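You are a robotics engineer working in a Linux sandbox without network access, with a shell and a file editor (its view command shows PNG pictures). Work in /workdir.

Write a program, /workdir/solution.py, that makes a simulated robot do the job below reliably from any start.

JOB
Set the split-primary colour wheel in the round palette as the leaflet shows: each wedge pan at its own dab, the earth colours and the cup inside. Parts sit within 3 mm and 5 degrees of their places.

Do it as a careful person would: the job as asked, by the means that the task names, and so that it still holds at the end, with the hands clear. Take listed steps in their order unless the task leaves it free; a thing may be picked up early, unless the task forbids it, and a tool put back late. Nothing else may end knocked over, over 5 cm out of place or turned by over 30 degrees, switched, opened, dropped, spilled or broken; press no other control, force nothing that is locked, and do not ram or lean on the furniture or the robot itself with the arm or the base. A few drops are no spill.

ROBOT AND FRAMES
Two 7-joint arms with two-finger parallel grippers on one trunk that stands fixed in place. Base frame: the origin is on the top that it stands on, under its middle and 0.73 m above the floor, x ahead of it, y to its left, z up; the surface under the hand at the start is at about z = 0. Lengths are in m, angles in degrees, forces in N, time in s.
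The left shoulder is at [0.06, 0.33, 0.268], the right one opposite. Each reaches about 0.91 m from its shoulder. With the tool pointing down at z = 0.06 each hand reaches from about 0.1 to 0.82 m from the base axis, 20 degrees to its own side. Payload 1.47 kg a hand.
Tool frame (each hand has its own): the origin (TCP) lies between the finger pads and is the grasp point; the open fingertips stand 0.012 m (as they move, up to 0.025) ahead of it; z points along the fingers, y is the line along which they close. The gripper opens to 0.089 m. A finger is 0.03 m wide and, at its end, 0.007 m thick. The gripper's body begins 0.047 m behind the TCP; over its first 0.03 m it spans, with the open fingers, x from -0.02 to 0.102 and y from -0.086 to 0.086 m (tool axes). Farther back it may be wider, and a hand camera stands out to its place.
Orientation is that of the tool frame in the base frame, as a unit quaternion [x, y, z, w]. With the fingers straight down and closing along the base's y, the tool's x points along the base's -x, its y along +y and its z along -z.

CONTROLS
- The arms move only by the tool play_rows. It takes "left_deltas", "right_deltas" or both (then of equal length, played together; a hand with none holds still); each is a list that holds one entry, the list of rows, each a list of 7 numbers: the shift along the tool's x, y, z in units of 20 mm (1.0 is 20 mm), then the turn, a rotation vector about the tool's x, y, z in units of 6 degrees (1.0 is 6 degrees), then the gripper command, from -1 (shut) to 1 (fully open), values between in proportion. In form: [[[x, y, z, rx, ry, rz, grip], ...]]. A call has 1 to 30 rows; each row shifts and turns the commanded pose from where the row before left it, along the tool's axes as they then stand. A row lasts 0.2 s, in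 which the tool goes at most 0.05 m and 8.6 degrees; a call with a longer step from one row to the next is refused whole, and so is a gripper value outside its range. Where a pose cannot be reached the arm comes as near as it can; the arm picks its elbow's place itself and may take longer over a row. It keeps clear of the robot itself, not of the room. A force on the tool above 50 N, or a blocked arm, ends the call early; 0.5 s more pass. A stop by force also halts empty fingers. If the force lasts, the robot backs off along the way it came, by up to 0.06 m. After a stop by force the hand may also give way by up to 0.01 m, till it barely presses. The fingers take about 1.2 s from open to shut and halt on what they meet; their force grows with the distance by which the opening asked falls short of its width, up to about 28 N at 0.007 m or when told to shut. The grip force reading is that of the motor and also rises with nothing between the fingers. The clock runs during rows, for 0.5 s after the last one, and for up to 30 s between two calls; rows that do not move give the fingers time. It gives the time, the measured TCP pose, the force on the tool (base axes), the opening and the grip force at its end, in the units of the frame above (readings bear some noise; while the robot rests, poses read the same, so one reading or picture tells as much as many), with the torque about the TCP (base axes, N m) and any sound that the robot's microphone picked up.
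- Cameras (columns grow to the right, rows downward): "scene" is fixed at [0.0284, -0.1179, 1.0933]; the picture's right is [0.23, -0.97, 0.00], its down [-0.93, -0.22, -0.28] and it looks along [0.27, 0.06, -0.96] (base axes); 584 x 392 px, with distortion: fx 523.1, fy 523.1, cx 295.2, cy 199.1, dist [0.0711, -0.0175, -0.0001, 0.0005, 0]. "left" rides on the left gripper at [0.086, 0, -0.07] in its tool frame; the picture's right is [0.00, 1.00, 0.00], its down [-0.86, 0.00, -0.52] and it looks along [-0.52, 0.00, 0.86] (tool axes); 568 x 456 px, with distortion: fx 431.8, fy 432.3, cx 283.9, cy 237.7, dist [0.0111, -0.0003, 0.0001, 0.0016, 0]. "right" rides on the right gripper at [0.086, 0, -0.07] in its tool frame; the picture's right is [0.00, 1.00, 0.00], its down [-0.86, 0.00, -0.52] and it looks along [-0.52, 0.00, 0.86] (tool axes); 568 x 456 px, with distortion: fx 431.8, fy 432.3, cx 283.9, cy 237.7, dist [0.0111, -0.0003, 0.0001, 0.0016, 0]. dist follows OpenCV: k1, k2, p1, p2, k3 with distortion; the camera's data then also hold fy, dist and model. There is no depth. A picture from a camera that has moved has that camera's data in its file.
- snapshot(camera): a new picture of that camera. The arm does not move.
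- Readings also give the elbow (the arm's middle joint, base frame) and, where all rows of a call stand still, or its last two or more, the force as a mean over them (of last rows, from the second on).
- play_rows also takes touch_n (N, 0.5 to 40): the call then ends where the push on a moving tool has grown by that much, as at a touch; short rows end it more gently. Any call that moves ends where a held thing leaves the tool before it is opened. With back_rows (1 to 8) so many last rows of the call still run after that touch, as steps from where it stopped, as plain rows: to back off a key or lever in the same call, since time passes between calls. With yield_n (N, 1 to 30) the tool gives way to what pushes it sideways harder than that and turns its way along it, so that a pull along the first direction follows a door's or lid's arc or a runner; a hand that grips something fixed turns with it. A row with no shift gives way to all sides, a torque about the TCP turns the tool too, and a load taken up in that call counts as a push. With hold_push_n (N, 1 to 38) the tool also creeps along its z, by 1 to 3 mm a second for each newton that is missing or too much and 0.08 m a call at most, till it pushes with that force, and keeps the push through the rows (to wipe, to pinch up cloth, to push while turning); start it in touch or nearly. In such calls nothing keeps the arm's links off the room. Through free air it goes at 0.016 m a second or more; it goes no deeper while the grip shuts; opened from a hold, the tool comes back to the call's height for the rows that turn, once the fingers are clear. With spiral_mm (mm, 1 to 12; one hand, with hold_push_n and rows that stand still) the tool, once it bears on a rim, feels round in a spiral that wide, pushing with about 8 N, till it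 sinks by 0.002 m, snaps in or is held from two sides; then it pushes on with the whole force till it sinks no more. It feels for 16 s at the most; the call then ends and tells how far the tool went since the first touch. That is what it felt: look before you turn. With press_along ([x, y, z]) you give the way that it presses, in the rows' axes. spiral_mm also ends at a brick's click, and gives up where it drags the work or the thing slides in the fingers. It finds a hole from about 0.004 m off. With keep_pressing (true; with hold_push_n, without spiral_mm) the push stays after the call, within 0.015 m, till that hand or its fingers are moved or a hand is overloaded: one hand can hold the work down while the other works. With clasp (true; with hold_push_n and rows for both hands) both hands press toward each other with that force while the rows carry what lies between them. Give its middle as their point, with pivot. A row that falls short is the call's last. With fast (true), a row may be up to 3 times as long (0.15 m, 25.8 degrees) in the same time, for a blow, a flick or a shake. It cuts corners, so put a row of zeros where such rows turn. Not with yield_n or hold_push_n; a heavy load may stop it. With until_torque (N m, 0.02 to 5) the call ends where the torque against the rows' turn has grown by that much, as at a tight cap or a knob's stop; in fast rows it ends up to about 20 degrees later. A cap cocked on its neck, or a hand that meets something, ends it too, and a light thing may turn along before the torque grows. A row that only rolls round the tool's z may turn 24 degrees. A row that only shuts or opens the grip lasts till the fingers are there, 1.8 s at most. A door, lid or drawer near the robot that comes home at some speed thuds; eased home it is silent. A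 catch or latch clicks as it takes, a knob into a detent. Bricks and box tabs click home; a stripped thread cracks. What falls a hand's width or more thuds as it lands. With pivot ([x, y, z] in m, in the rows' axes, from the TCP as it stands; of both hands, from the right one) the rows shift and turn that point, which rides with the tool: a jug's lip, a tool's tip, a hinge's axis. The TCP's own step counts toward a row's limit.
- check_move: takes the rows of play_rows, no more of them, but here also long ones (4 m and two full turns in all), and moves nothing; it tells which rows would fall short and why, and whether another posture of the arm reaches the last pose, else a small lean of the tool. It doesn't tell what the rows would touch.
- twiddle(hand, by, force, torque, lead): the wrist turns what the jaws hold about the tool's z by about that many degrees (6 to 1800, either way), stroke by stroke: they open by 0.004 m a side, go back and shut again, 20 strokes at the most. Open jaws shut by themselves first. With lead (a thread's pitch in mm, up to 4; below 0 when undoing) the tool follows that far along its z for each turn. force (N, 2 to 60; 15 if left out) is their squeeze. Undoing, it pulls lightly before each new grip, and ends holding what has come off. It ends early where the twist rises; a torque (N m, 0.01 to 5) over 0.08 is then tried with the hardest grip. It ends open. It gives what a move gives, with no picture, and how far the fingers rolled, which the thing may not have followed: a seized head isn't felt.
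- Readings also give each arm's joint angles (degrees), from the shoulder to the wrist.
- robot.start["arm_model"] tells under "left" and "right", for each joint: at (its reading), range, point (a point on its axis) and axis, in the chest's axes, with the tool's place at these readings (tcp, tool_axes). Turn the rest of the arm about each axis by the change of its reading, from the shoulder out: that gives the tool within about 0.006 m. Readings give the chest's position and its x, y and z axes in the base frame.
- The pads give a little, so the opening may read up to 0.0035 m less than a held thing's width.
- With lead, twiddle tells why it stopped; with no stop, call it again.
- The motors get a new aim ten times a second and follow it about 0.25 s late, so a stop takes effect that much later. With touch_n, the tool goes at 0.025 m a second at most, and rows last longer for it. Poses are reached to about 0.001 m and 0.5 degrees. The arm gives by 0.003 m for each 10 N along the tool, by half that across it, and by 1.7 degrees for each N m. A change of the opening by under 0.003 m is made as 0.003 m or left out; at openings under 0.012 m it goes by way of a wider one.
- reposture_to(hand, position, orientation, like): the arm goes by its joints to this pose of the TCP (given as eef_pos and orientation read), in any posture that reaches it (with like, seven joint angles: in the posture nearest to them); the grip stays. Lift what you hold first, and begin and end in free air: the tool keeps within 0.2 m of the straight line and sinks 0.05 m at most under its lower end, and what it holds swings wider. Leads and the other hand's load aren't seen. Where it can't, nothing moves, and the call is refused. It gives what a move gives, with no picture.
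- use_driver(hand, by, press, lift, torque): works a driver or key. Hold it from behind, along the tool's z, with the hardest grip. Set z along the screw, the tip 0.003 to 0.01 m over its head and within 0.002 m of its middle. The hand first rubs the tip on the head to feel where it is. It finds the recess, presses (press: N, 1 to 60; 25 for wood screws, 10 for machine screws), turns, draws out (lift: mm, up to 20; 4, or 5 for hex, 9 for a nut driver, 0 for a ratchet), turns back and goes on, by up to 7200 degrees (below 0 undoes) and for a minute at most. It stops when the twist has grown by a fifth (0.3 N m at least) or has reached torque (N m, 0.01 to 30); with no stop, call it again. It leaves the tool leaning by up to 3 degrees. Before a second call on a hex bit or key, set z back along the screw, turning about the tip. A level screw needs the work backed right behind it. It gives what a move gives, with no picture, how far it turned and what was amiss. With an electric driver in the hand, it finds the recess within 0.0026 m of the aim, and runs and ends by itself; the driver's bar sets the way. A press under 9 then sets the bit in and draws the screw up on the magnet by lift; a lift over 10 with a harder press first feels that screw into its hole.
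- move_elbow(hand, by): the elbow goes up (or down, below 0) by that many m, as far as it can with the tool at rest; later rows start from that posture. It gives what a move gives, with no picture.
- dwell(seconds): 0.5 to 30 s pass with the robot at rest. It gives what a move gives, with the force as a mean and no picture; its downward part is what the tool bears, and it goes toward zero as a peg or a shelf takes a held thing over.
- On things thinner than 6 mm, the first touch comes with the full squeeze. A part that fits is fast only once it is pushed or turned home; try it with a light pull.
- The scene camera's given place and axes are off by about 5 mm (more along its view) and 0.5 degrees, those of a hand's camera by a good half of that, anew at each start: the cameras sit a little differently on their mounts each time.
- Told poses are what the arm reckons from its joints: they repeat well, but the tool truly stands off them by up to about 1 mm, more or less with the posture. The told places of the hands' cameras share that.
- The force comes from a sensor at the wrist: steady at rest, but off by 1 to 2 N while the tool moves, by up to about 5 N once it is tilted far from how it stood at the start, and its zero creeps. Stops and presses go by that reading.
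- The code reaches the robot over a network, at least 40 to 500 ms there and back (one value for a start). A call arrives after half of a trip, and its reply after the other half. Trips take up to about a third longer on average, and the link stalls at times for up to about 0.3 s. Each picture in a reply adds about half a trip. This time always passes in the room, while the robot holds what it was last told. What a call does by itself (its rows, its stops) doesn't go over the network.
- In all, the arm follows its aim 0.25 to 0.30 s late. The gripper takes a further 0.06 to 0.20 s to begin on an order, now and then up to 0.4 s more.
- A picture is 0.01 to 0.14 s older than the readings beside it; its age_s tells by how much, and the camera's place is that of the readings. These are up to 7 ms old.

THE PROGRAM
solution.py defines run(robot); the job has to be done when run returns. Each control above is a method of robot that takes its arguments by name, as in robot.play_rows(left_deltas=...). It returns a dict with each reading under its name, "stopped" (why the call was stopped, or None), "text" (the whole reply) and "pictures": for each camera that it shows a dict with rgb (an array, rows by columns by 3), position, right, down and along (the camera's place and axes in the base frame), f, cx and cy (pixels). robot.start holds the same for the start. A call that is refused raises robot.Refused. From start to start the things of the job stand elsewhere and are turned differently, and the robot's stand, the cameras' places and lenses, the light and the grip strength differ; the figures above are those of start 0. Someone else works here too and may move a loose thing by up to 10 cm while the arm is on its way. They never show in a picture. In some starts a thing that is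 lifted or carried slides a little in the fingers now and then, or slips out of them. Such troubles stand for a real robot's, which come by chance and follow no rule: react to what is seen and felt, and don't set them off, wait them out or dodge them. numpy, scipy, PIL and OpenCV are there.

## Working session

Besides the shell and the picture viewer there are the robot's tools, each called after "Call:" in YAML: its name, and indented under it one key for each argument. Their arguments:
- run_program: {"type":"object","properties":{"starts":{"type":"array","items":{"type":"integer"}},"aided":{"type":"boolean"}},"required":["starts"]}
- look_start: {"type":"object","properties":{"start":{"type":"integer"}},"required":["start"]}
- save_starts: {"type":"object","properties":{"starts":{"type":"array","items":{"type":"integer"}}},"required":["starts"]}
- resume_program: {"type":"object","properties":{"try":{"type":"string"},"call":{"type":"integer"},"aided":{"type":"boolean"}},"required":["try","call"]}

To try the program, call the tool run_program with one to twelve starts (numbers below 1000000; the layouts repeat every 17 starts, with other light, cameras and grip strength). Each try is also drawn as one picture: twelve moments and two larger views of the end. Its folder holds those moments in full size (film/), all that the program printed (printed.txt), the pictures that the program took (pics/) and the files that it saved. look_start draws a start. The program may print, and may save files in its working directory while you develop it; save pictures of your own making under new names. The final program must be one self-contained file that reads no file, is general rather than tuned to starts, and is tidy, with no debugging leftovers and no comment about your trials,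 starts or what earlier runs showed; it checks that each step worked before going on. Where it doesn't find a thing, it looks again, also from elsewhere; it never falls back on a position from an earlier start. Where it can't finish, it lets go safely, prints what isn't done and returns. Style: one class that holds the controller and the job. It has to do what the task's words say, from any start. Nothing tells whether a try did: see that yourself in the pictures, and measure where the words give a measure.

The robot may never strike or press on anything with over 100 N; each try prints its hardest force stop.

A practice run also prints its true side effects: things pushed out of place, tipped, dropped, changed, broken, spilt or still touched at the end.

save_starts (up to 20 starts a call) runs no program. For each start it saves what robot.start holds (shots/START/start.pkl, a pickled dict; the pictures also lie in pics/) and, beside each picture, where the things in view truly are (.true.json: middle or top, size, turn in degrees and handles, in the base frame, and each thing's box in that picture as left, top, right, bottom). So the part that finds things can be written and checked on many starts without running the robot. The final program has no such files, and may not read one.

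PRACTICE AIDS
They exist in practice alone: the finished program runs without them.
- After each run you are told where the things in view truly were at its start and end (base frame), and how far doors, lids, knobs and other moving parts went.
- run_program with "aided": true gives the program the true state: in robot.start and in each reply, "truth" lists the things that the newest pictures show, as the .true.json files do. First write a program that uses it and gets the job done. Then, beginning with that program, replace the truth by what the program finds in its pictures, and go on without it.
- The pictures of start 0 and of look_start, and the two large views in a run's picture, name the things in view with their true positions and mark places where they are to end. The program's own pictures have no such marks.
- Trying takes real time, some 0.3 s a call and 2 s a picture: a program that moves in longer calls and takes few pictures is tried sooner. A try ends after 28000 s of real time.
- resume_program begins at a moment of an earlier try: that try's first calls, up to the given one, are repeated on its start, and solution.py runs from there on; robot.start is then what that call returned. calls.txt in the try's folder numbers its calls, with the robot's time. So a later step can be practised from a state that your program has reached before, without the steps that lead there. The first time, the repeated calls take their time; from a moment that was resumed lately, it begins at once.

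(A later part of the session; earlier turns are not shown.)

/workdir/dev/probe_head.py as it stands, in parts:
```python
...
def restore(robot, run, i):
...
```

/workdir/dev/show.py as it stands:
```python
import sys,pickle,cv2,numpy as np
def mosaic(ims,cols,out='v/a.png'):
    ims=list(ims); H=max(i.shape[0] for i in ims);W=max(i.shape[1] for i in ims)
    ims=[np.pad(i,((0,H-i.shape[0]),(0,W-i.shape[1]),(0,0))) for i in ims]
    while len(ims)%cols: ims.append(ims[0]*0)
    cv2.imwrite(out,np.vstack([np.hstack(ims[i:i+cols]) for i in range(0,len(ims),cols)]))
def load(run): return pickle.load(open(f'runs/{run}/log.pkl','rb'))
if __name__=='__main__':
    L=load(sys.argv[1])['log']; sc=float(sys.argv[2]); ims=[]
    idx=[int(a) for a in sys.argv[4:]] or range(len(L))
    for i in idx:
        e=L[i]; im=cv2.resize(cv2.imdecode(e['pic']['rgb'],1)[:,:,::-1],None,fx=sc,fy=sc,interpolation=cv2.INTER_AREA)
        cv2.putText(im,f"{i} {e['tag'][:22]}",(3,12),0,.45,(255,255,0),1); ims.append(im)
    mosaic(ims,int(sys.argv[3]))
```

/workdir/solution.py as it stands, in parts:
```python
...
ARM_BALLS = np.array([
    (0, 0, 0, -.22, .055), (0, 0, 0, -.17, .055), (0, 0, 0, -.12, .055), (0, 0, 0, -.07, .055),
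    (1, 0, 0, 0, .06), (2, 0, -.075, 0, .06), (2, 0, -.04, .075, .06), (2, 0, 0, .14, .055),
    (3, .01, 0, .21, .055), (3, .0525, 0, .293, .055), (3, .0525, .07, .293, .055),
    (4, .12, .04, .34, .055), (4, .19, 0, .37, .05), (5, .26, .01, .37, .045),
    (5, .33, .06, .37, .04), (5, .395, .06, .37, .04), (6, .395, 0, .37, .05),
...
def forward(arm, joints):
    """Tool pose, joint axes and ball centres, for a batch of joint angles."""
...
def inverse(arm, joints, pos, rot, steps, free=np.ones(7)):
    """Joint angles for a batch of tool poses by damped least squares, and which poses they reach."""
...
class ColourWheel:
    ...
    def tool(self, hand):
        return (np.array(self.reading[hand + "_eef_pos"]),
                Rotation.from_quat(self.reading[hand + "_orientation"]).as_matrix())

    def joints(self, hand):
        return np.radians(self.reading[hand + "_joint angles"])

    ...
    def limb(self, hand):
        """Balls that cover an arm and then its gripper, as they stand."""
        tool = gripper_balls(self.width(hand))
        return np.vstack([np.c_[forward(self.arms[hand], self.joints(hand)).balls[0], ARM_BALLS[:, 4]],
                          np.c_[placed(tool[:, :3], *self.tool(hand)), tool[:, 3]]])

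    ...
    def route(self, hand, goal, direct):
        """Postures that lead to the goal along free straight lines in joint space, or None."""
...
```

```bash
cd /workdir; cat dev/trace.py; cat dev/probe_head.py; cat dev/off.py; sed -n 243,256p runs/015_start2/calls.txt | cut -c1-400
```

```text
# ======== development trace
import pickle, sys, time, traceback
np.set_printoptions(precision=1, suppress=True, linewidth=200)
def run(robot):
    out = open('trace.txt', 'w'); log = []; G = globals(); flags = []
    def say(*a, flag=False):
        line = '%4.0f #%d ' % (s.reading['t'], len(log) - 1) + ' '.join(str(x) for x in a)
        print(line, file=out, flush=True)
        if flag: flags.append(line)
    tilt = lambda r: round(float(np.degrees(np.arccos(np.clip(r[2, 2], -1, 1)))), 1)
    def desc(f): return f and '%s %s t%s q%.2f s%.0f c%s' % (f.shape.kind, f.pos * 1e3, tilt(f.rot), f.quality, f.score * 1e3, None if getattr(f, 'colour', None) is None else f.colour.round())
    class W:
        n = 0
        def __getattr__(w, k):
            f = getattr(robot, k)
            if k in ('start', 'Refused'): return f
            def call(**a):
                try: r = f(**a)
                except robot.Refused as e: say('REFUSED', k, str(e)[:150], flag='no way' not in str(e)); raise
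                W.n += 1
                if k == 'snapshot':
                    p = dict(r['pictures'][a['camera']]); p['rgb'] = cv2.imencode('.png', p['rgb'])[1]
                    tag = [x.name for x in traceback.extract_stack() if x.name in ('find_palette', 'take_stock', 'survey', 'inspect', 'pick', 'seat', 'confirm', 'hunt', 'review', 'set_down')][-1]
                    snap = lambda t: t and {k: (v.kind if k == 'shape' else pickle.loads(pickle.dumps(v))) for k, v in vars(t).items()}
                    log.append(dict(tag=tag, hand=a['camera'], pic=p, reading={k: v for k, v in s.reading.items() if k not in ('truth', 'pictures')}, truth=r.get('truth'), call=W.n,
                                    state=dict(parts=[snap(t) for t in s.parts], palette=snap(s.palette), board=snap(s.board), leaflet=snap(s.leaflet), held=s.held and s.held.name, mount=dict(s.mount), grey=dict(s.grey))))
                elif k == 'check_move':
                    if 'fall short' in r['text']: say('CHECK', r['text'][:200], flag=True)
                elif r['stopped'] and 'as was asked' not in r['stopped']: say('STOP', k, W.n, r['stopped'][:150], r[(s.active or 'left') + '_eef_pos'], flag=True)
                if 'sound' in str(r.get('text')) or 'heard' in str(r.get('text')): say('SOUND', [l for l in r['text'].split('\n') if 'sound' in l or 'heard' in l], flag=True)
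                return r
            return call
    s = ColourWheel(W())
    def wrap(name, after):
        f = getattr(s, name)
        def g(*a, **k):
            t = time.process_time(); pre = s.held and s.held.in_hand, [getattr(x, 'pos', None) for x in a], s.palette
            r = f(*a, **k); after(r, a, pre, time.process_time() - t); return r
        setattr(s, name, g)
    fit0 = G['fit']; last = []; prev = []
    def fit1(*a, **k): prev[:] = last; last[:] = fit0(*a, **k); return list(last)
    G['fit'] = fit1
    wrap('calibrate', lambda r, a, p, t: say('cal', len(a[0]), r.pos * 1e3, round(np.degrees(between(np.eye(3), r.rot)[2]), 2), s.mount[a[0][0][0].hand] * 1e3))
    wrap('find_leaflet', lambda r, a, p, t: say('leaflet', desc(r), flag=not r))
    wrap('recognise', lambda r, a, p, t: say('  rec', (a[1][:2] * 1e3).round(), desc(r)))
    wrap('enlist', lambda r, a, p, t: say('  enlist', getattr(a[0], 'name', None), len(s.parts)))
    wrap('forget', lambda r, a, p, t: say('forget', a[0].name, sys._getframe(2).f_code.co_name, flag=sys._getframe(2).f_code.co_name != 'set_down'))
    wrap('plan_pick', lambda r, a, p, t: say('PLAN', a[0].name, tilt(a[0].rot), r and '%s final %s cost %.1f w %.3f open %.3f tooltilt %.0f up %s' % (r.hand, r.hold.final, r.cost, r.hold.most, r.opening, 180 - tilt(r.rot), r.hold.up), 'cpu %.1f' % t, flag=not r))
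    wrap('plan_shove', lambda r, a, p, t: say('SHOVE', a[0].name, r and (r.hand, r.way[[2, -1]].ravel() * 1e3, 180 - tilt(r.rot)), 'cpu %.1f' % t, flag=True))
    wrap('plan_setting_down', lambda r, a, p, t: say('  spot', r and (r.way[-1] * 1e3, 180 - tilt(r.rot), np.degrees(r.joints).round()), flag=not r))
    wrap('track', lambda r, a, p, t: say('  track', a[1].name, r, 'q%.2f free %.2f' % (prev[0].quality, last[0].quality), 'moved', (prev[0].pos - p[1][1]) * 1e3, *(['off', (a[1].pos - s.place_of(a[1].name)[0]) * 1e3] if length(a[1].pos - s.place_of(a[1].name)[0]) < .02 else [])))
    wrap('track_palette', lambda r, a, p, t: say('  pal', r, 'q%.2f' % last[0].quality, (s.palette.pos - p[2].pos) * 1e3, flag=not r or length(s.palette.pos - p[2].pos) > .003))
    wrap('track_in_hand', lambda r, a, p, t: say('  inhand', 'q%.2f free %.2f d%.1f' % (last[0].quality, max(f.quality for f in prev), 1e3 * length(last[0].pos - s.tool(s.active)[0] - s.tool(s.active)[1] @ p[0][0])), (s.held.in_hand[0] - p[0][0]) * 1e3, np.degrees(between(p[0][1], s.held.in_hand[1])), s.width(s.active), flag=length(s.held.in_hand[0] - p[0][0]) > .002))
    wrap('lower', lambda r, a, p, t: r[0] > 1e-4 and say('  lower', sys._getframe(2).f_code.co_name, 'short %.1f' % (r[0] * 1e3), r[1], flag=r[0] > .0025))
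    wrap('travel', lambda r, a, p, t: r or say('NO TRAVEL', a[0], np.degrees(a[1]).round(), flag=True))
    wrap('look', lambda r, a, p, t: r or say('NO LOOK', a[:2]))
    wrap('pick', lambda r, a, p, t: r or say('NO PICK', a[0].name, s.width(a[1].hand), flag=True))
    try: s.run()
    finally:
        G['fit'] = fit0
        pickle.dump(dict(start={k: v for k, v in robot.start.items() if k != 'pictures'}, log=log), open('log.pkl', 'wb'))
        print('\n'.join(flags[:0])); print('pics', len(log), 'cpu', round(time.process_time()))

import pickle
np.set_printoptions(precision=3, suppress=True, linewidth=200)
def restore(robot, run, i):
    D = pickle.load(open('/workdir/runs/%s/log.pkl' % run, 'rb')); e = D['log'][i]; st = e['state']; sh = dict(SHAPES, palette=PALETTE, leaflet=LEAFLET)
    s = ColourWheel(Record(start=D['start'])); s.robot = robot; s.reading = robot.start
    mk = lambda d: d and Record(**{k: (sh[v] if k == 'shape' else v) for k, v in d.items()})
    s.parts = [mk(d) for d in st['parts']]; s.palette, s.board, s.leaflet = (mk(st[k]) for k in ('palette', 'board', 'leaflet'))
    s.held = st['held'] and s.named(st['held']); s.mount = dict(st['mount']); s.grey = dict(st['grey']); s.active = e['hand']
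    s.aim = {h: s.tool(h) for h in HANDS}
    return s
import sys,os,time,glob,types; sys.path.insert(0,'dev')
from show import *
np.set_printoptions(precision=3,suppress=True,linewidth=190)
S=types.ModuleType('S'); src=''.join(open(f).read() for f in sorted(glob.glob('src/*.py'))); open('/tmp/S.py','w').write(src); exec(compile(src,'/tmp/S.py','exec'),S.__dict__)
RUNS=['007_start0','007_start6']+['008_start%d'%i for i in (1,2,8,10,11,13)]
class Fake:
    Refused=KeyError
    def dwell(s,**k): return s.e['reading']
    def snapshot(s,camera): return {'pictures':{camera:dict(s.e['pic'],rgb=cv2.imdecode(s.e['pic']['rgb'],1))}}
def setup(run):
    D=load(run); r=Fake(); r.start=D['start']; s=S.ColourWheel(r); s.D=D; s.truth={t['name']:t for e in D['log'] for t in e['truth'] or []}
    return s
def view(s,i):
    s.robot.e=s.D['log'][i]; v=s.snap(s.robot.e['hand']); v.i=i; v.tag=s.robot.e['tag']; return v
def overlay(v,things,centre=None,half=.05,size=300,dots=True):
    if centre is None: o=np.zeros(2); k=size/568; W,H=size,int(456*k)
    else:
        c=S.project(v,centre); h=half*v.lens[0,0]/S.length(centre-v.pos); o=c-h; k=size/2/h; W=H=size
    im=v.rgb*(0.6+0.4*v.clear[...,None])
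    im=cv2.warpAffine(im,np.array([[k,0,-o[0]*k],[0,k,-o[1]*k]]),(W,H),flags=cv2.INTER_CUBIC).clip(0,255).astype('u1')[:,:,::-1].copy()
    for t in things if dots else []:
        m=S.match(v,t.shape,t.pos[None],t.rot[None],.001)
        for p,q,w in zip(S.project(v,m.points),m.merit,m.weight):
            if w>0: cv2.circle(im,tuple(((p-o)*k*8).round().astype(int)),8,(0,255,0) if q>.35 else (0,0,255),-1,cv2.LINE_AA,3)
    return im
def calib(s,quiet=True):
    L=s.D['log']
    for h in S.HANDS:
        sg=[]
        for i,e in enumerate(L):
            if e['tag']=='pal' and e['hand']==h:
                v=view(s,i); f=s.see_palette(v,s.D['centre'],.05)
                if f: sg.append((v,f))
        s.palette=s.calibrate(sg); out=[]
        for v,f in sg:
            s.correct(v); g=S.refit([v],s.palette,(.002,.001,.0005),(.01,.01,.005,.01,.01,.1)); out.append(((g.pos-s.palette.pos)*1000).round(1))
        if not quiet: print('  ',h,[round(float(f.quality),2) for v,f in sg],s.mount[h][:3]*1e3,np.degrees(s.mount[h][3:]),(s.palette.pos-s.D['centre'])[:2]*1e3,np.degrees(S.between(np.eye(3),s.palette.rot)[2]).round(2),abs(np.array(out)).max(0))
    s.board=S.Record(pos=s.palette.pos*(1,1,0),rot=s.palette.rot)
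def restore(run,i):
    s=setup(run); e=s.D['log'][i]; st=e['state']; sh=dict(S.SHAPES,palette=S.PALETTE,leaflet=S.LEAFLET)
    mk=lambda d: d and S.Record(**{k:(sh[v] if k=='shape' else v) for k,v in d.items()})
    s.parts=[mk(d) for d in st['parts']]; s.palette,s.board,s.leaflet=(mk(st[k]) for k in('palette','board','leaflet'))
    s.held=st['held'] and s.named(st['held']); s.mount=dict(st['mount']); s.grey=dict(st['grey']); s.reading=e['reading']; s.active=e['hand']
    s.aim={h:s.tool(h) for h in S.HANDS}
    return s
def truth(s,i,name):
    w=name.split(); return next((t for t in s.D['log'][i]['truth'] if w[-1] in t['name'] and w[0] in t['name']),None)
243 415.6 s play_rows
244 417.4 s play_rows
245 419.5 s play_rows
246 422.4 s reposture_to
247 425.2 s reposture_to
248 426.7 s reposture_to
249 430.1 s reposture_to
250 431.6 s reposture_to
251 436.2 s play_rows
252 437.6 s play_rows
253 438.9 s play_rows
254 440.2 s play_rows
255 442.3 s reposture_to
256 444.3 s reposture_to
```

```bash
cd /workdir; cat src/d_see.py; cat dev/res.py
```

```text
    # ---- pictures

    def snap(self, hand):
        self.reading = self.robot.dwell(seconds=0.5)
        picture = self.robot.snapshot(camera=hand)["pictures"][hand]
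        lens = np.array([[picture["f"], 0, picture["cx"] - 0.5],
                         [0, picture.get("fy", picture["f"]), picture["cy"] - 0.5], [0, 0, 1]])
        rgb = np.asarray(picture["rgb"], np.float32)
        maps = cv2.initUndistortRectifyMap(lens, np.array(picture.get("dist", np.zeros(5))), None, lens,
                                           rgb.shape[1::-1], cv2.CV_32FC1)
        rgb = cv2.GaussianBlur(cv2.remap(rgb, *maps, cv2.INTER_LANCZOS4, borderMode=cv2.BORDER_REPLICATE), (0, 0), 0.6)
        axes = Rotation.from_matrix(np.c_[picture["right"], picture["down"], picture["along"]]).as_matrix()
        view = Record(hand=hand, lens=lens, rgb=rgb, told=(np.array(picture["position"]), axes),
                      du=cv2.Sobel(rgb, -1, 1, 0, scale=1 / 8), dv=cv2.Sobel(rgb, -1, 0, 1, scale=1 / 8),
                      grain=0.8 + 0.012 * cv2.GaussianBlur(rgb.mean(2), (0, 0), 5),
                      clear=np.pad(np.ones(np.subtract(rgb.shape[:2], 8), np.uint8), 4))
        return self.correct(hide(self.correct(view), self.own_body(hand)))

    def correct(self, view):
        """Gives a view its camera's true pose and the colour that the board's grey has in it."""
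        pos, rot = view.told
        view.pos, view.rot = pos + rot @ self.mount[view.hand][:3], rot @ turn(self.mount[view.hand][3:])
        if self.board:
            grid = np.mgrid[-.9:.9:20j, -.95:.95:60j, 1:2].reshape(3, -1).T * np.r_[BOARD_HALF, BOARD_TOP]
            pixels = project(view, placed(grid[length(grid) > 0.14], self.board.pos, self.board.rot))[None]
            colours = sample(view.rgb, pixels)[sample(view.clear, pixels) > 0]
            if len(colours) > 40:
                self.grey[view.hand] = np.median(colours, 0) + 2
        view.grey = self.grey[view.hand]
        return view

    def own_body(self, hand):
        """The parts of the robot that may stand in the way of this hand's camera, as corners of solids."""
        cube = np.mgrid[-1:2:2, 0:2, 0:2].reshape(3, -1).T
        tip = np.array([0, self.width(hand) / 2 - 0.0003, fingertip(self.width(hand)) + 0.001])
        finger = [tip + cube * (.0165, .0085, -.05), tip - 0.01 * Z + cube * (.011, .0145, -.04),
                  tip - 0.034 * Z + cube * (.016, .03, -.03)]
        solids = [placed(box * (1, side, 1), *self.tool(hand)) for box in finger for side in (1, -1)]
        globe = unit(np.mgrid[-2:3, -2:3, -2:3].reshape(3, -1).T)
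        balls = np.vstack([MAST_BALLS, self.limb(hand)[:len(ARM_BALLS)], self.limb(OTHER[hand])])
        flange = np.vstack([circle(0.07, 16), circle(0.07, 16) + 0.02 * Z])
        return (solids + [ball[:3] + (ball[3] + 0.004) * globe for ball in balls]
                + [flange + arm.point[0] * (1, 1, 0) for arm in self.arms.values()])

    # ---- finding the palette

    def see_palette(self, view, near, radius):
        """The palette's pose as one view shows it, or None."""
        votes, centre = find_disc(view, near, radius)
        if votes < 0.1:
            return None
        found = fit([view], PALETTE, centre[None], about(Z, [dab_votes(view, centre).argmax()]),
                    (.006, .005, .004, .003, .002, .001, .0005), (.01, .01, .005, .01, .01, .1))[0]
        return found if found.quality > 0.35 and found.seen > 0.4 else None

    def calibrate(self, sightings):
        """Finds how a hand's camera sits on its mount from (view, palette pose) pairs; gives the palette's pose."""
        rows = []
        for view, seen in sightings:
            found = match(view, PALETTE, seen.pos[None], seen.rot[None], 0.0005)
            good = (found.merit > 0.3) & (found.weight > 0)
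            edge = (found.points + found.normal * (found.offset / length(found.normal) ** 2)[:, None] - view.pos)
            rows.append((view.told, (found.points[good] - seen.pos) @ seen.rot,
                         unit(np.cross(edge, found.along))[good] @ view.rot))

        def misses(x):
            pose = np.r_[x[6:8], PALETTE_TOP], turn(x[8] * Z)
            return np.concatenate([((placed(points, *pose) - pos - rot @ x[:3]) @ rot @ turn(x[3:6]) * normals).sum(1)
                                   for (pos, rot), points, normals in rows]
                                  + [np.repeat(x[:6] * np.repeat([0.02, 0.01], 3), 50)]) * 1000

        view, seen = sightings[0]
        first = np.r_[self.mount[view.hand], seen.pos[:2], between(np.eye(3), seen.rot)[2]]
        best = least_squares(misses, first, loss="soft_l1", f_scale=0.5, x_scale=0.001).x
        self.mount[view.hand] = best[:6]
        return Record(shape=PALETTE, pos=np.r_[best[6:8], PALETTE_TOP], rot=turn(best[8] * Z))

    def find_leaflet(self, views):
        spots = np.array([(ahead, aside, 0) for ahead in (0.165, 0.177) for aside in np.arange(-0.15, 0.15, 0.01)])
        best = max(fit(views, LEAFLET, placed(spots, self.board.pos, self.board.rot),
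                       np.tile(self.board.rot, (len(spots), 1, 1)), (.006, .005, .003, .002),
                       (.01, .01, .0002, .001, .02, .03)), key=lambda found: found.quality)
        return best if best.quality > 0.3 else None

    # ---- finding the parts

    def ground(self, points):
        """The height of the bench, the board or the palette under some points."""
        on_board = (abs((points - self.board.pos) @ self.board.rot)[..., :2] < BOARD_HALF).all(-1)
        return np.where(length((points - self.palette.pos)[..., :2]) < PALETTE_RADIUS, PALETTE_TOP, on_board * BOARD_TOP)

    def uncluttered(self, views, but=None):
        """The views without the leaflet and the parts that are known."""
        solids = [hull(thing, 0.003) for thing in self.parts + [self.leaflet] if thing and thing is not but]
        return [hide(view, solids) for view in views]

    def best_views(self, views, spot, count=3):
        """The views that show a spot best, from different sides."""
        ring = (spot + np.vstack([circle(0.03, 12), circle(0.012, 6)]))[None]
        worth = np.array([sample(view.clear, project(view, ring)).mean() ** 2 * (view.pos - spot)[2]
                          / length(view.pos - spot) ** 2 for view in views])
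        rays, chosen = unit(np.array([view.pos for view in views]) - spot), []
        while len(chosen) < count and worth.max() > 0.1:
            chosen.append(worth.argmax())
            worth *= np.minimum(1, 2 * length(rays - rays[chosen[-1]]))
        return [views[k] for k in chosen]

    def rests(self, part):
        """Whether a pose is one in which a part can lie: on something, and not inside it."""
        points = placed(part.shape.edges[:, :3], part.pos, part.rot)
        over_palette = length((points - self.palette.pos)[:, :2]) < PALETTE_RADIUS
        solids = self.obstacles()
        return (distance_to(solids, points).min() < 0.004 and
                distance_to(solids, points + np.outer(over_palette, Z) * (PALETTE_TOP - RECESS_FLOOR)).min() > -0.004)

    def recognise(self, views, spot, radius):
        """The unknown part that the views show best near a spot, or None."""
        views = self.uncluttered(views)
        best = self.best_views(views, spot)
        if not best:
            return None
        floors = set(self.ground(spot + np.vstack([circle(radius + 0.02, 12), Z])))
        if PALETTE_TOP in floors:
            floors |= {RECESS_FLOOR, RECESS_FLOOR + 0.02}
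        for found in search(best, spot, sorted(floors), SHAPES.values(), radius):
            if found.score > 0.008 and found.quality > DOUBTFUL and self.rests(found):
                if found.shape.kind == "pan" and abs(found.rot[2, 2]) < 0.6 and painted_end(views, found) < 0:
                    found.rot = found.rot @ about(X, 180)
                flat = self.ground(found.pos) + found.shape.height / 2
                if abs(found.rot[2, 2]) > 0.996 and abs(found.pos[2] - flat) < 0.002:
                    found.pos[2], found.rot = flat, levelling(found.rot[:, 2] * found.rot[2, 2].round()) @ found.rot
                found.colour = paint_of(views if found.rot[2, 2] < 0.6 else best, found)
                return found
        return None

    def enlist(self, part):
        """Adds a part and names all parts by their colours; of two that claim one name, the older record goes."""
        parts = [part] + self.parts
        cost = [[1e6 if one.shape.kind != kind else 8 * (one is not part) + (
            12 if one.colour is None or kind == "cup" else colour_miss(one.colour, colour))
            for kind, _, colour in STEPS.values()] for one in parts]
        self.parts = []
        for row, column in zip(*linear_sum_assignment(cost)):
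            if cost[row][column] < 1e6:
                parts[row].name = list(STEPS)[column]
                self.parts.append(parts[row])

    def forget(self, part):
        self.parts = [other for other in self.parts if other is not part]
        self.last_place = part.pos * (1, 1, 0) + 0.025 * Z

    def looks(self, spot, distance, sides):
        """Views of a spot from several sides, by whichever hand can get them."""
        hands = sorted(HANDS, key=lambda hand: length(spot - self.arms[hand].point[0]) - 0.2 * (hand == self.active))
        views = [self.look(hands[0], spot, distance, side) or self.look(hands[1], spot, distance, side)
                 for side in sides]
        return [view for view in views if view]

    def all_round(self, slope, count=3):
        return circle(slope, count) @ about(Z, self.random.uniform(0, 360)) + Z

    def inspect(self, spot):
        """Looks at a spot from close by and enlists what lies there; a part on its side is seen from both ends."""
        views = self.looks(spot, 0.18, self.all_round(0.6))
        found = self.recognise(views, spot, 0.03)
        if found and abs(found.rot[2, 2]) < 0.6:
            views += self.looks(found.pos, 0.18, [0.3 * Z + end * found.rot[:, 2] for end in (1, -1)])
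            views.sort(key=lambda view: unit(view.pos - found.pos) @ found.rot[:, 2])
            found = self.recognise([views[k] for k in {0, len(views) // 2, len(views) - 1}], found.pos, 0.015)
        if found and found.quality > LIKELY:
            self.enlist(found)

    def detect(self, views, on_palette=False):
        """Enlists the unknown parts that the views show; doubtful ones get a closer look."""
        step, corner = 0.002, self.board.pos + (-0.34, -0.66, 0.022)
        disc = np.vstack([self.palette.pos + circle(PALETTE_RADIUS + 0.003, 32) - drop * Z for drop in (0, 0.015)])
        heat = corner_map([hide(view, [disc]) for view in self.uncluttered(views)], corner, step, (345, 660))
        if on_palette:
            spots = self.palette.pos + np.vstack([0 * Z, circle(0.085, 8)])
            heat[tuple(((spots - corner)[:, :2] / step).astype(int).T)] = 0.3
        doubtful = []
        for _ in range(45):
            if heat.max() < 0.2 or len(self.parts) == len(STEPS):
                break
            cell = np.unravel_index(heat.argmax(), heat.shape)
            cv2.circle(heat, (int(cell[1]), int(cell[0])), 12, 0, -1)
            found = self.recognise(views, corner + step * np.r_[cell, 0], 0.04)
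            if found and found.quality > SURE:
                if found.rot[2, 2] > 0.6:
                    self.enlist(found)
                else:
                    self.inspect(found.pos)
                outline = ((hull(found, 0.016) - corner)[:, 1::-1] / step).astype(np.int32)
                cv2.fillConvexPoly(heat, cv2.convexHull(outline), 0)
            elif found:
                doubtful.append(found)
        visited = []
        for found in sorted(doubtful, key=lambda found: -found.quality):
            if len(self.parts) < len(STEPS) and all(length(found.pos - one.pos) > 0.025 for one in self.parts + visited):
                visited.append(found)
                self.inspect(found.pos)

    def survey(self, hand, reach=1.0):
        """Views of this hand's half of the board and of the bench round it."""
        stations = [(-.12, .2, -.2, -.2), (-.12, .45, .1, .3), (.12, .45, -.1, .3), (.14, .2, -.2, -.2)]
        mirror = self.board.rot * (1, SIDE[hand], 1)
        views = [self.look(hand, self.board.pos + mirror @ (x * reach ** 2, y * reach, 0.02), 0.36, mirror @ (*side, 1))
                 for x, y, *side in stations]
        return [view for view in views if view]

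    def track(self, views, part):
        """Tells whether some views still show a part as it lay, and corrects its place by the little that it is off."""
        views = self.uncluttered(views, part)
        found = refit(views, part, spread=(.01, .01, 1e-6, 1e-5, 1e-5, .3))
        least = max(np.clip(0.6 * part.quality, DOUBTFUL, 0.42), refit(views, part).quality - 0.2)
        if found.quality < least or found.seen < 0.03 or length(found.pos - part.pos) > 0.003:
            return False
        part.pos, part.rot = found.pos, found.rot
        return True

    def track_palette(self, view):
        """Renews the palette's pose, and that of what is in it, from a view; tells whether the view shows it."""
        view = self.uncluttered([view])[0]
        found = refit([view], self.palette, reaches=(.003, .002, .001, .0005), spread=(.01, .01) + (1e-5,) * 4)
        if found.quality < DOUBTFUL or found.seen < 0.1 or length(found.pos - self.palette.pos) > 0.003:
            found = self.see_palette(view, self.palette.pos, 0.13)
            if not found:
                return False
            found.rot = levelling(found.rot[:, 2]) @ found.rot
        change = found.rot @ self.palette.rot.T
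        for part in self.parts:
            if part is not self.held and length(part.pos - self.palette.pos) < PALETTE_RADIUS:
                part.pos, part.rot = found.pos + change @ (part.pos - self.palette.pos), change @ part.rot
        self.palette = found
        return True

    def track_in_hand(self, view):
        """Renews the pose of the held part in the fingers, in which it may have slid or swung."""
        part, (pos, rot) = self.held, self.tool(self.active)
        part.pos, part.rot = pos + rot @ part.in_hand[0], rot @ part.in_hand[1]
        slips = np.array([(x, z, swing) for x in (0, -.005, .005) for z in (0, .005) for swing in (0, -12, 12)])
        fits = fit([view], part.shape, part.pos + slips[:, :2] @ rot[:, ::2].T, about(rot[:, 1], slips[:, 2]) @ part.rot,
                   (.003, .002, .0015, .001, .0007), (.002, .0005, .002, .005, .1, .01), rot)
        best = max(fits, key=lambda found: found.quality - 8 * length(found.pos - part.pos))
        unmoved = refit([view], part, reaches=(.0015, .001, .0007), spread=(.001, .001) + (1e-6,) * 4, axes=rot)
        if best.quality > DOUBTFUL and (best.quality > unmoved.quality + 0.1 or length(unmoved.pos - part.pos) > 0.001):
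            part.pos, part.rot = best.pos, best.rot
            part.in_hand = rot.T @ (best.pos - pos), rot.T @ best.rot
import sys,glob,pickle,re,numpy as np
def short(run):
    out=[]
    for l in open(run+'/trace.txt'):
        if re.search(r'  rec |enlist|  pal True|REFUSED rep|cal \d|leaflet leaflet',l): continue
        if 'PLAN' in l and 'final True' in l and float(l.split('cost ')[1].split()[0])<4: continue
        v=[float(x) for b in re.findall(r'\[([^\]]*)\]',l) for x in b.replace(',',' ').split() if re.match(r'-?\d',x)]
        if (' track ' in l and 'True' in l or 'inhand' in l) and max(map(abs,v))<2 and float(re.search(r'q(\d\.\d+)',l)[1])>.42: continue
        out.append(re.sub(r'\s+',' ',l.replace('array',''))[:130])
    return out
for a in sys.argv[1:]:
    for run in sorted(glob.glob('runs/'+a)): print('==',run); print('\n'.join(short(run)))
```

```bash
cd /workdir; grep -n "indigo" runs/015_start2/trace.txt | head -20; grep -n "STOP" runs/015_start2/trace.txt; cat > /tmp/p.py <<'E'
def run(robot):
    s = restore(robot, '015_start2', 60)
    print(robot.start['text'][:700])
    q = s.joints('left'); print(np.degrees(q))
    L = s.limb('left')[:len(ARM_BALLS)]
    print(np.c_[ARM_BALLS[:,0], L, L[:,1]+L[:,3]]); print(s.board.pos, s.board.rot)
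E
cat src/*.py dev/probe_head.py /tmp/p.py > solution.py
```

```text
15: 142 #22   enlist indigo 5
73: 396 #47 PLAN indigo 91.7 left final False cost 13.2 w 0.030 open 0.046 tooltilt 32 up [0. 0. 1.] cpu 0.3
74: 411 #48   track indigo True q0.60 free 0.60 moved [-0. -0.  0.]
76: 420 #48 STOP reposture_to 246 stopped (left hand): the arm was blocked (upper arm on something outside); the commanded pose is now the measured one [0.1223, 0.151, 0.1135]
79: 425 #48 STOP reposture_to 248 stopped (left hand): the arm was blocked (upper arm on something outside); the commanded pose is now the measured one [0.1608, 0.1354, 0.1138]
82: 427 #48 STOP reposture_to 249 stopped (left hand): the arm was blocked (forearm on something outside); the commanded pose is now the measured one [0.2697, 0.1693, 0.16]
85: 430 #48 STOP reposture_to 250 stopped (left hand): the arm was blocked (forearm on something outside); the commanded pose is now the measured one [0.273, 0.1701, 0.1592]
```

Call:
resume_program:
  try: "015_start2"
  call: 246

```text
start 2: the program crashed; ended at 423 s after 0 calls; force stops 0; side effects: wheel indigo is still touched; picture: runs/016_start2/film.png
truly, at the start (base frame, m): scarlet wedge pan middle [0.318, 0.22, 0.022], turned 86.0 degrees; gamboge wedge pan middle [0.371, 0.023, 0.022], turned 27.0 degrees; lemon yellow wedge pan middle [0.303, -0.456, 0.022], turned -152.0 degrees; mixed green wedge pan middle [0.214, 0.029, 0.022], turned -176.0 degrees; phthalo blue wedge pan middle [0.417, -0.497, 0.022], turned -17.0 degrees; ultramarine wedge pan middle [0.258, 0.145, 0.022], turned -82.0 degrees; mixed violet wedge pan middle [0.384, -0.331, 0.022], turned 173.0 degrees; permanent rose wedge pan middle [0.151, -0.543, 0.022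], turned -20.0 degrees; yellow ochre round pan middle [0.29, 0.055, 0.022], turned -90.0 degrees; red sienna round pan middle [0.204, -0.472, 0.022], turned 174.0 degrees; raw umber round pan middle [0.452, 0.198, 0.015], turned 90.0 degrees; sap green round pan middle [0.253, -0.554, 0.022], turned -93.0 degrees; indigo round pan middle [0.124, 0.144, 0.015], turned 87.0 degrees; cool grey round pan middle [0.29, -0.345, 0.022], turned -90.0 degrees; steel dipper cup middle [0.395, -0.388, 0.032], turned 23.0 degrees; colour wheel leaflet middle [0.552, -0.164, 0.133], turned -88.0 degrees
truly, at the end (base frame, m): scarlet wedge pan middle [0.318, 0.22, 0.022], turned 86.0 degrees; mixed orange wedge pan middle [0.229, -0.351, 0.022], turned 53.0 degrees; gamboge wedge pan middle [0.371, 0.023, 0.022], turned 27.0 degrees; lemon yellow wedge pan middle [0.303, -0.456, 0.022], turned -152.0 degrees; mixed green wedge pan middle [0.214, 0.029, 0.022], turned -176.0 degrees; phthalo blue wedge pan middle [0.417, -0.497, 0.022], turned -17.0 degrees; ultramarine wedge pan middle [0.258, 0.145, 0.022], turned -82.0 degrees; mixed violet wedge pan middle [0.384, -0.331, 0.022], turned 173.0 degrees; permanent rose wedge pan middle [0.151, -0.543, 0.022], turned -20.0 degrees; yellow ochre round pan middle [0.333, -0.169, 0.03], turned -120.0 degrees; red sienna round pan middle [0.29, -0.194, 0.03], turned -117.0 degrees; raw umber round pan middle [0.248, -0.17, 0.03], turned 138.0 degrees; sap green round pan middle [0.253, -0.554, 0.022], turned -93.0 degrees; indigo round pan middle [0.14, 0.152, 0.095], turned 92.0 degrees; cool grey round pan middle [0.332, -0.12, 0.03], turned -76.0 degrees; steel dipper cup middle [0.395, -0.388, 0.032], turned 23.0 degrees
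Traceback (most recent call last):
  File "solution.py", line 1514, in run
    s = restore(robot, '015_start2', 60)
  File "solution.py", line 1506, in restore
    D = pickle.load(open('/workdir/runs/%s/log.pkl' % run, 'rb')); e = D['log'][i]; st = e['state']; sh = dict(SHAPES, palette=PALETTE, leaflet=LEAFLET)
                                                                       ~~~~~~~~^^^
IndexError: list index out of range
```

```bash
cd /workdir; sed -i 's/015_start2., 60/015_start2'"'"', 48/' /tmp/p.py; cat /tmp/p.py; cat src/*.py dev/probe_head.py /tmp/p.py > solution.py; sed -n 73,100p runs/015_start2/trace.txt | cut -c1-220
```

```text
def run(robot):
    s = restore(robot, '015_start2', 48)
    print(robot.start['text'][:700])
    q = s.joints('left'); print(np.degrees(q))
    L = s.limb('left')[:len(ARM_BALLS)]
    print(np.c_[ARM_BALLS[:,0], L, L[:,1]+L[:,3]]); print(s.board.pos, s.board.rot)
 396 #47 PLAN indigo 91.7 left final False cost 13.2 w 0.030 open 0.046 tooltilt 32 up [0. 0. 1.] cpu 0.3
 411 #48   track indigo True q0.60 free 0.60 moved [-0. -0.  0.]
 420 #48   spot (array([394.4, 137.6,  40.3]), 60.0, array([   6.,   27.,    0.,  115.,   39.,   89., -153.]))
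 420 #48 STOP reposture_to 246 stopped (left hand): the arm was blocked (upper arm on something outside); the commanded pose is now the measured one [0.1223, 0.151, 0.1135]
 422 #48 NO TRAVEL left [   6.   27.    0.  115.   39.   89. -153.]
 422 #48   spot (array([503.9, 233.6,  28.3]), 60.0, array([ -12.,   26.,    0.,  117.,   55.,   78., -146.]))
 425 #48 STOP reposture_to 248 stopped (left hand): the arm was blocked (upper arm on something outside); the commanded pose is now the measured one [0.1608, 0.1354, 0.1138]
 427 #48 NO TRAVEL left [ -12.   26.    0.  117.   55.   78. -146.]
 427 #48   spot (array([394.7, 324.4,  28.3]), 60.0, array([ 16.,  30.,   0., 109., -20.,  98., 165.]))
 427 #48 STOP reposture_to 249 stopped (left hand): the arm was blocked (forearm on something outside); the commanded pose is now the measured one [0.2697, 0.1693, 0.16]
 430 #48 NO TRAVEL left [ 16.  30.   0. 109. -20.  98. 165.]
 430 #48   spot (array([504. , 348.1,  28.3]), 60.0, array([ 21.,  30.,   0., 111., -48.,  84., 147.]))
 430 #48 STOP reposture_to 250 stopped (left hand): the arm was blocked (forearm on something outside); the commanded pose is now the measured one [0.273, 0.1701, 0.1592]
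 432 #48 NO TRAVEL left [ 21.  30.   0. 111. -48.  84. 147.]
 438 #48   lower finish short 40.2 [0.2 0.1 0.8]
```

Call:
resume_program:
  try: "015_start2"
  call: 246

```text
start 2: the program ran to its end; ended at 423 s after 0 calls; force stops 0; side effects: wheel indigo is still touched; picture: runs/017_start2/film.png
truly, at the start (base frame, m): scarlet wedge pan middle [0.318, 0.22, 0.022], turned 86.0 degrees; gamboge wedge pan middle [0.371, 0.023, 0.022], turned 27.0 degrees; lemon yellow wedge pan middle [0.303, -0.456, 0.022], turned -152.0 degrees; mixed green wedge pan middle [0.214, 0.029, 0.022], turned -176.0 degrees; phthalo blue wedge pan middle [0.417, -0.497, 0.022], turned -17.0 degrees; ultramarine wedge pan middle [0.258, 0.145, 0.022], turned -82.0 degrees; mixed violet wedge pan middle [0.384, -0.331, 0.022], turned 173.0 degrees; permanent rose wedge pan middle [0.151, -0.543, 0.022], turned -20.0 degrees; yellow ochre round pan middle [0.29, 0.055, 0.022], turned -90.0 degrees; red sienna round pan middle [0.204, -0.472, 0.022], turned 174.0 degrees; raw umber round pan middle [0.452, 0.198, 0.015], turned 90.0 degrees; sap green round pan middle [0.253, -0.554, 0.022], turned -93.0 degrees; indigo round pan middle [0.124, 0.144, 0.015], turned 87.0 degrees; cool grey round pan middle [0.29, -0.345, 0.022], turned -90.0 degrees; steel dipper cup middle [0.395, -0.388, 0.032], turned 23.0 degrees; colour wheel leaflet middle [0.552, -0.164, 0.133], turned -88.0 degrees
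truly, at the end (base frame, m): scarlet wedge pan middle [0.318, 0.22, 0.022], turned 86.0 degrees; mixed orange wedge pan middle [0.229, -0.351, 0.022], turned 53.0 degrees; gamboge wedge pan middle [0.371, 0.023, 0.022], turned 27.0 degrees; lemon yellow wedge pan middle [0.303, -0.456, 0.022], turned -152.0 degrees; mixed green wedge pan middle [0.214, 0.029, 0.022], turned -176.0 degrees; phthalo blue wedge pan middle [0.417, -0.497, 0.022], turned -17.0 degrees; ultramarine wedge pan middle [0.258, 0.145, 0.022], turned -82.0 degrees; mixed violet wedge pan middle [0.384, -0.331, 0.022], turned 173.0 degrees; permanent rose wedge pan middle [0.151, -0.543, 0.022], turned -20.0 degrees; yellow ochre round pan middle [0.333, -0.169, 0.03], turned -120.0 degrees; red sienna round pan middle [0.29, -0.194, 0.03], turned -117.0 degrees; raw umber round pan middle [0.248, -0.17, 0.03], turned 138.0 degrees; sap green round pan middle [0.253, -0.554, 0.022], turned -93.0 degrees; indigo round pan middle [0.14, 0.152, 0.095], turned 92.0 degrees; cool grey round pan middle [0.332, -0.12, 0.03], turned -76.0 degrees; steel dipper cup middle [0.395, -0.388, 0.032], turned 23.0 degrees
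t: 422.4
left_eef_pos: [0.1223, 0.1511, 0.1135]
left_orientation: [0.007, 0.969, 0.029, 0.245]
left_force: [-0.2, -0.7, -1.0]
left_torque: [0.11, -0.09, 0.05]
left_gripper_width: 0.0293
left_gripper_force: 17.3
left_joint angles: [133.9, -57.5, -34.5, 174.5, -51.9, 84.1, -44.7]
left_elbow: [0.237, 0.471, 0.4618]
right_eef_pos: [0.31, -0.6539, 0.2997]
right_orientation: [-0.706, 0.708, -0.001, 0.0]
right_force: [0.4, -0.3, -0.1]
right_torque: [0.04, 0.05, 0.0]
right_gripper_width: 0.0355
right_gripper_force: 0.0
right_joint angles: [-50.6, -13.6, -1.6, 119.5, -0.3, 74.0, 38.2]
right_elbow: [0.0468, -0.3173, 0.5651]
the left upper arm leant on something, up to 77 N
chest position: [-0.0, 0.0, 
[133.9 -57.5 -34.5 174.5 -51.9  84.1 -44.7]
[[0.    0.06  0.33  0.048 0.055 0.385]
 [0.    0.06  0.33  0.098 0.055 0.385]
 [0.    0.06  0.33  0.148 0.055 0.385]
 [0.    0.06  0.33  0.198 0.055 0.385]
 [1.    0.06  0.33  0.268 0.06  0.39 ]
 [2.    0.006 0.382 0.268 0.06  0.442]
 [2.    0.075 0.403 0.308 0.06  0.463]
 [2.    0.142 0.415 0.343 0.055 0.47 ]
 [3.    0.184 0.45  0.388 0.055 0.505]
 [3.    0.237 0.471 0.462 0.055 0.526]
 [3.    0.293 0.446 0.428 0.055 0.501]
 [4.    0.238 0.381 0.446 0.055 0.436]
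 [4.    0.17  0.328 0.455 0.05  0.378]
 [5.    0.137 0.273 0.425 0.045 0.318]
 [5.    0.127 0.19  0.407 0.04  0.23 ]
 [5.    0.09  0.146 0.376 0.04  0.186]
 [6.    0.053 0.19  0.359 0.05  0.24 ]
 [6.    0.006 0.138 0.33  0.05  0.188]
 [6.    0.034 0.141 0.277 0.045 0.186]]
[ 0.29  -0.144  0.   ] [[ 1.     0.001  0.   ]
 [-0.001  1.     0.   ]
 [ 0.     0.     1.   ]]
```

```bash
cd /workdir; cat > /tmp/p.py <<'E'
def run(robot):
    s = restore(robot, '015_start2', 48)
    arm = s.arms['left']; print(np.degrees(arm.limits))
    q = s.joints('left'); print(np.degrees(q), s.tool('left')[0])
    ymax = lambda q: (forward(arm, q).balls[..., 1] + ARM_BALLS[:, 4]).max(-1)
    print(ymax(q))
    at = forward(arm, q)
    for rise in (.04,.12,.25):
        n = inverse(arm, q[None], at.pos + rise * Z, at.rot, 8)[0]; print(rise, np.degrees(n), ymax(n), forward(arm,n).pos)
    r = s.route('left', np.radians([6.,27.,0.,115.,39.,89.,-153.]), True)
    print(np.degrees(r), ymax(r), forward(arm, r).pos)
E
cat src/*.py dev/probe_head.py /tmp/p.py > solution.py
```

```text
(no output)
```

Call:
resume_program:
  try: "015_start2"
  call: 245

```text
start 2: the program ran to its end; ended at 420 s after 0 calls; force stops 0; side effects: wheel indigo is still touched; picture: runs/018_start2/film.png
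truly, at the start (base frame, m): scarlet wedge pan middle [0.318, 0.22, 0.022], turned 86.0 degrees; gamboge wedge pan middle [0.371, 0.023, 0.022], turned 27.0 degrees; lemon yellow wedge pan middle [0.303, -0.456, 0.022], turned -152.0 degrees; mixed green wedge pan middle [0.214, 0.029, 0.022], turned -176.0 degrees; phthalo blue wedge pan middle [0.417, -0.497, 0.022], turned -17.0 degrees; ultramarine wedge pan middle [0.258, 0.145, 0.022], turned -82.0 degrees; mixed violet wedge pan middle [0.384, -0.331, 0.022], turned 173.0 degrees; permanent rose wedge pan middle [0.151, -0.543, 0.022], turned -20.0 degrees; yellow ochre round pan middle [0.29, 0.055, 0.022], turned -90.0 degrees; red sienna round pan middle [0.204, -0.472, 0.022], turned 174.0 degrees; raw umber round pan middle [0.452, 0.198, 0.015], turned 90.0 degrees; sap green round pan middle [0.253, -0.554, 0.022], turned -93.0 degrees; indigo round pan middle [0.124, 0.144, 0.015], turned 87.0 degrees; cool grey round pan middle [0.29, -0.345, 0.022], turned -90.0 degrees; steel dipper cup middle [0.395, -0.388, 0.032], turned 23.0 degrees; colour wheel leaflet middle [0.552, -0.164, 0.133], turned -88.0 degrees
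truly, at the end (base frame, m): scarlet wedge pan middle [0.318, 0.22, 0.022], turned 86.0 degrees; mixed orange wedge pan middle [0.229, -0.351, 0.022], turned 53.0 degrees; gamboge wedge pan middle [0.371, 0.023, 0.022], turned 27.0 degrees; lemon yellow wedge pan middle [0.303, -0.456, 0.022], turned -152.0 degrees; mixed green wedge pan middle [0.214, 0.029, 0.022], turned -176.0 degrees; phthalo blue wedge pan middle [0.417, -0.497, 0.022], turned -17.0 degrees; ultramarine wedge pan middle [0.258, 0.145, 0.022], turned -82.0 degrees; mixed violet wedge pan middle [0.384, -0.331, 0.022], turned 173.0 degrees; permanent rose wedge pan middle [0.151, -0.543, 0.022], turned -20.0 degrees; yellow ochre round pan middle [0.333, -0.169, 0.03], turned -120.0 degrees; red sienna round pan middle [0.29, -0.194, 0.03], turned -117.0 degrees; raw umber round pan middle [0.248, -0.17, 0.03], turned 138.0 degrees; sap green round pan middle [0.253, -0.554, 0.022], turned -93.0 degrees; indigo round pan middle [0.124, 0.143, 0.088], turned 86.0 degrees; cool grey round pan middle [0.332, -0.12, 0.03], turned -76.0 degrees; steel dipper cup middle [0.395, -0.388, 0.032], turned 23.0 degrees
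[[-173. -114. -173.   -1. -173.  -93. -173.]
 [ 173.  116.  173.  179.  173.  176.  173.]]
[137.  -53.6 -29.9 176.6 -52.4  79.8 -39.7] [0.106 0.145 0.106]
[0.508]
0.04 [[138.103 -59.834 -24.724 172.812 -46.566  88.777 -43.751]] [0.522] [[0.105 0.145 0.146]]
0.12 [[139.508 -63.009 -16.889 162.053 -39.239 101.282 -49.795]] [0.528] [[0.105 0.145 0.226]]
0.25 [[141.439 -57.436 -10.757 139.791 -35.554 116.596 -57.192]] [0.514] [[0.105 0.145 0.356]]
[[ 118.618  -41.047  -29.555  164.68   -41.205   84.632  -57.489]
 [   6.      27.       0.     115.      39.      89.    -153.   ]] [0.511 0.436] [[0.166 0.166 0.137]
 [0.393 0.14  0.102]]
```

```bash
cd /workdir; sed -n '/^def ways_to_hold/,$p' src/b_vision.py; sed -n '1,75p' src/b_vision.py
```

```text
def ways_to_hold(shape):
    """Tool frames in the part's axes, with the least and greatest width between the jaws and a cost."""
    if shape.is_round:
        across = 2 * shape.planes[0, 3]
        jaws = [(axis, across, across, 0) for axis in circle(1, 24)]
    else:
        jaws = [(X, .031, .031, 0), (-X, .031, .031, 0), (Y, .049, .072, 16), (-Y, .049, .072, 16)]
    jaws += [(axis, shape.height, shape.height, 3) for axis in (Z, -Z)]
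    for axis, least, most, cost in jaws:
        ahead = X if abs(axis[2]) > 0.5 else -Z
        for frame in about(axis, np.arange(0, 360, 15)) @ np.c_[np.cross(axis, ahead), axis, ahead]:
            if least == most or frame[2, 2] < -0.6:
                yield frame, least, most, cost


def purposes(shape, frame, plain, up_now):
    """What a hold may serve for: (into the palette?, the part's axis that will point up, tips' height, cost)."""
    back, lean = -frame[:, 2], np.degrees(np.arccos(np.clip(-frame[2, 2], -1, 1)))
    if plain and lean < 1:
        yield from ((True, Z, shape.height / 2 + rise, 300 * rise) for rise in (.0005, .0025, .0045))
    if abs(frame[2, 1]) < 0.5:
        for rest in (0, 15, 30):
            if rest <= lean < rest + 65:
                yield False, about(unit(np.cross(Z, back)), rest) @ Z, .004, 10 + rest / 12
        if (shape.is_round or not plain) and 25 < lean < 155:
            yield False, unit(back * (1, 1, 0)), .004, 20
        if lean < 35:
            yield False, Z, shape.height - 0.007, 13
    elif shape.kind != "cup":
        yield False, unit(back + 1.1 * Z), .002, 11
    yield False, up_now, .004, 22


def holds(part):
    """Every hold on a part that covers enough of it and keeps the gripper off the ground, now and at putting down."""
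    shape, up_now, found = part.shape, part.rot[2], []
    for frame, least, most, cost in ways_to_hold(shape):
        steep = -frame[:, 2] @ up_now
        if steep < 0.42:
            continue
        width = (least + most) / 2
        balls = gripper_balls(width)
        for final, up, height, extra in purposes(shape, frame, cost == 0, up_now):
            tips = 0.008 * frame[:, 2]
            for axis in [up] if final else [up_now, up]:
                way = axis - frame[:, 1] * (frame[:, 1] @ axis)
                dip = abs(axis @ frame) @ (0.015, 0.007 + (width + LET_GO) / 2, 0)
                tips = tips + way * max(0, (shape.corners @ axis).min() + height + dip - tips @ axis) / (way @ axis)
            pos = tips - fingertip(width) * frame[:, 2]
            span = shape.height * Z if abs(frame[2, 1]) < 0.5 else -0.03 * frame[:, 2]
            spine = (np.outer(np.linspace(-0.4, 0.5, 10), span) - tips) @ frame
            cover = np.mean((abs(spine[:, 0]) < 0.014) & (spine[:, 2] < -0.001))
            lowest = (placed(balls[:, :3], pos, frame) @ up - balls[:, 3]).min() - (shape.corners @ up).min()
            if cover > 0.25 and lowest > 0.003:
                found.append(Record(pos=pos, rot=frame, least=least, most=most, final=final, up=up,
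                                    cost=cost + extra + (1 - steep) + (1 - cover) + 2 * abs(frame[:, 1] @ up_now)))
    return found


def edge_row(first, last, left, right, kind, spacing=0.004):
    """Samples of an edge: point, direction, the normals of the faces on its left and right, length and kind."""
    count = max(1, round(length(last - first) / spacing))
    return [np.r_[first + (last - first) * share, unit(last - first), left, right, length(last - first) / count, kind]
            for share in 0.5 + 0.92 * (np.arange(count) - (count - 1) / 2) / count]


def border(outline, dark_inside, spacing=0.004):
    """Samples of a level outline that has a bright and a dark side."""
    outline = outline[::-1] if dark_inside else outline
    return [row for first, last in zip(outline, np.roll(outline, -1, 0))
            for row in edge_row(first, last, Z, Z, BORDER, spacing)]


def build_shape(kind, section, height, rim, chamfer):
    """A pan or the cup, from its outline at a given inset, with the attitudes in which to look for it."""
    rise = Z * height / 2
    top, knee, foot = section(0) + rise, section(0) - rise + 0.0025 * Z, section(chamfer) - rise
    normals, is_round = side_normals(top), len(top) > 4
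    rows = border(section(rim) + rise, True)
    for k, normal in enumerate(normals):
        after, bevel = (k + 1) % len(top), unit(0.0025 * normal - chamfer * Z)
        rows += edge_row(top[k], top[after], Z, normal, CREASE)
        rows += edge_row(knee[k], knee[after], normal, bevel, SMOOTH)
        rows += edge_row(foot[k], foot[after], bevel, -Z, CREASE)
        rows += edge_row(knee[k], top[k], normals[k - 1], normal, SMOOTH if is_round else CREASE, height / 5)
    tilts = [(0, 0), (0, 180), (90, 90), (270, 90), (-20, 90), (200, 90)] + [(a, 25) for a in range(0, 360, 45)]
    if is_round:
        attitudes = [(0, 0, 0), (0, 0, 180)] + [(yaw, 0, tilt) for tilt, step in ((17, 45), (35, 30), (60, 20), (90, 12))
                                                for yaw in range(0, 360, step)]
    else:
        attitudes = [(yaw, *tilt) for tilt in tilts for yaw in range(0, 360, 10)]
    yaw, hinge, tilt = np.array(attitudes).T
    return Record(kind=kind, is_round=is_round, height=height, edges=np.array(rows),
                  corners=np.vstack([top, top - 2 * rise]), planes=prism_planes(top, height / 2, -height / 2),
                  paint=np.array(border(section(0.008) + rise, True))[:, :3], tilts=tilt,
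                  attitudes=about(Z, yaw + hinge) @ about(X, tilt) @ about(Z, -hinge))


def build_palette():
    rows = border(circle(PALETTE_RADIUS, 90), False, 0.01) + border(circle(0.019, 24), True)
    for kind, bearing, _ in STEPS.values():
        if kind != "cup":
            outline = circle(0.01595, 24) if kind == "pan" else trapezoid(0.0782, 0.1108, 0.0022)
            rows += border((outline + RING[kind] * X) @ about(Z, bearing).T, True, 0.005)
    return Record(kind="palette", edges=np.array(rows))


def build_leaflet():
    """The leaflet on its stand, about the middle of its lower edge."""
    sheet = np.array([(.135, .21, .265), (0, .21, 0), (0, -.21, 0), (.135, -.21, .265)])
    face = unit(np.cross(sheet[1] - sheet[0], sheet[2] - sheet[1]))
    rows = [row for first, last in zip(sheet, sheet[1:]) for row in edge_row(first, last, face, face, CREASE, 0.01)]
    return Record(kind="leaflet", edges=np.array(rows), corners=np.vstack([sheet, (.195, .21, 0), (.195, -.21, 0)]),
                  planes=np.array([(*face, .006), (0, 0, 1, .27), (0, 1, 0, .216), (0, -1, 0, .216)]))


BORDER, CREASE, SMOOTH = range(3)
DOUBTFUL, LIKELY, SURE = 0.3, 0.34, 0.48
SHAPES = {
    "wedge": build_shape("wedge", lambda inset: trapezoid(.079 + inset, .11 - inset, .003 + inset), .02, .0017, .0015),
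    "pan": build_shape("pan", lambda inset: circle(.0151 - inset, 24), .02, .0017, .0015),
    "cup": build_shape("cup", lambda inset: circle(.0181 - inset, 24), .04, .003, .001),
}
PALETTE, LEAFLET = build_palette(), build_leaflet()


def project(view, points):
    pixels = (points - view.pos) @ view.rot @ view.lens.T
    return pixels[..., :2] / np.maximum(pixels[..., 2:], 1e-3)


def sample(image, pixels):
    """The image's values at an array of pixels with two leading axes."""
```

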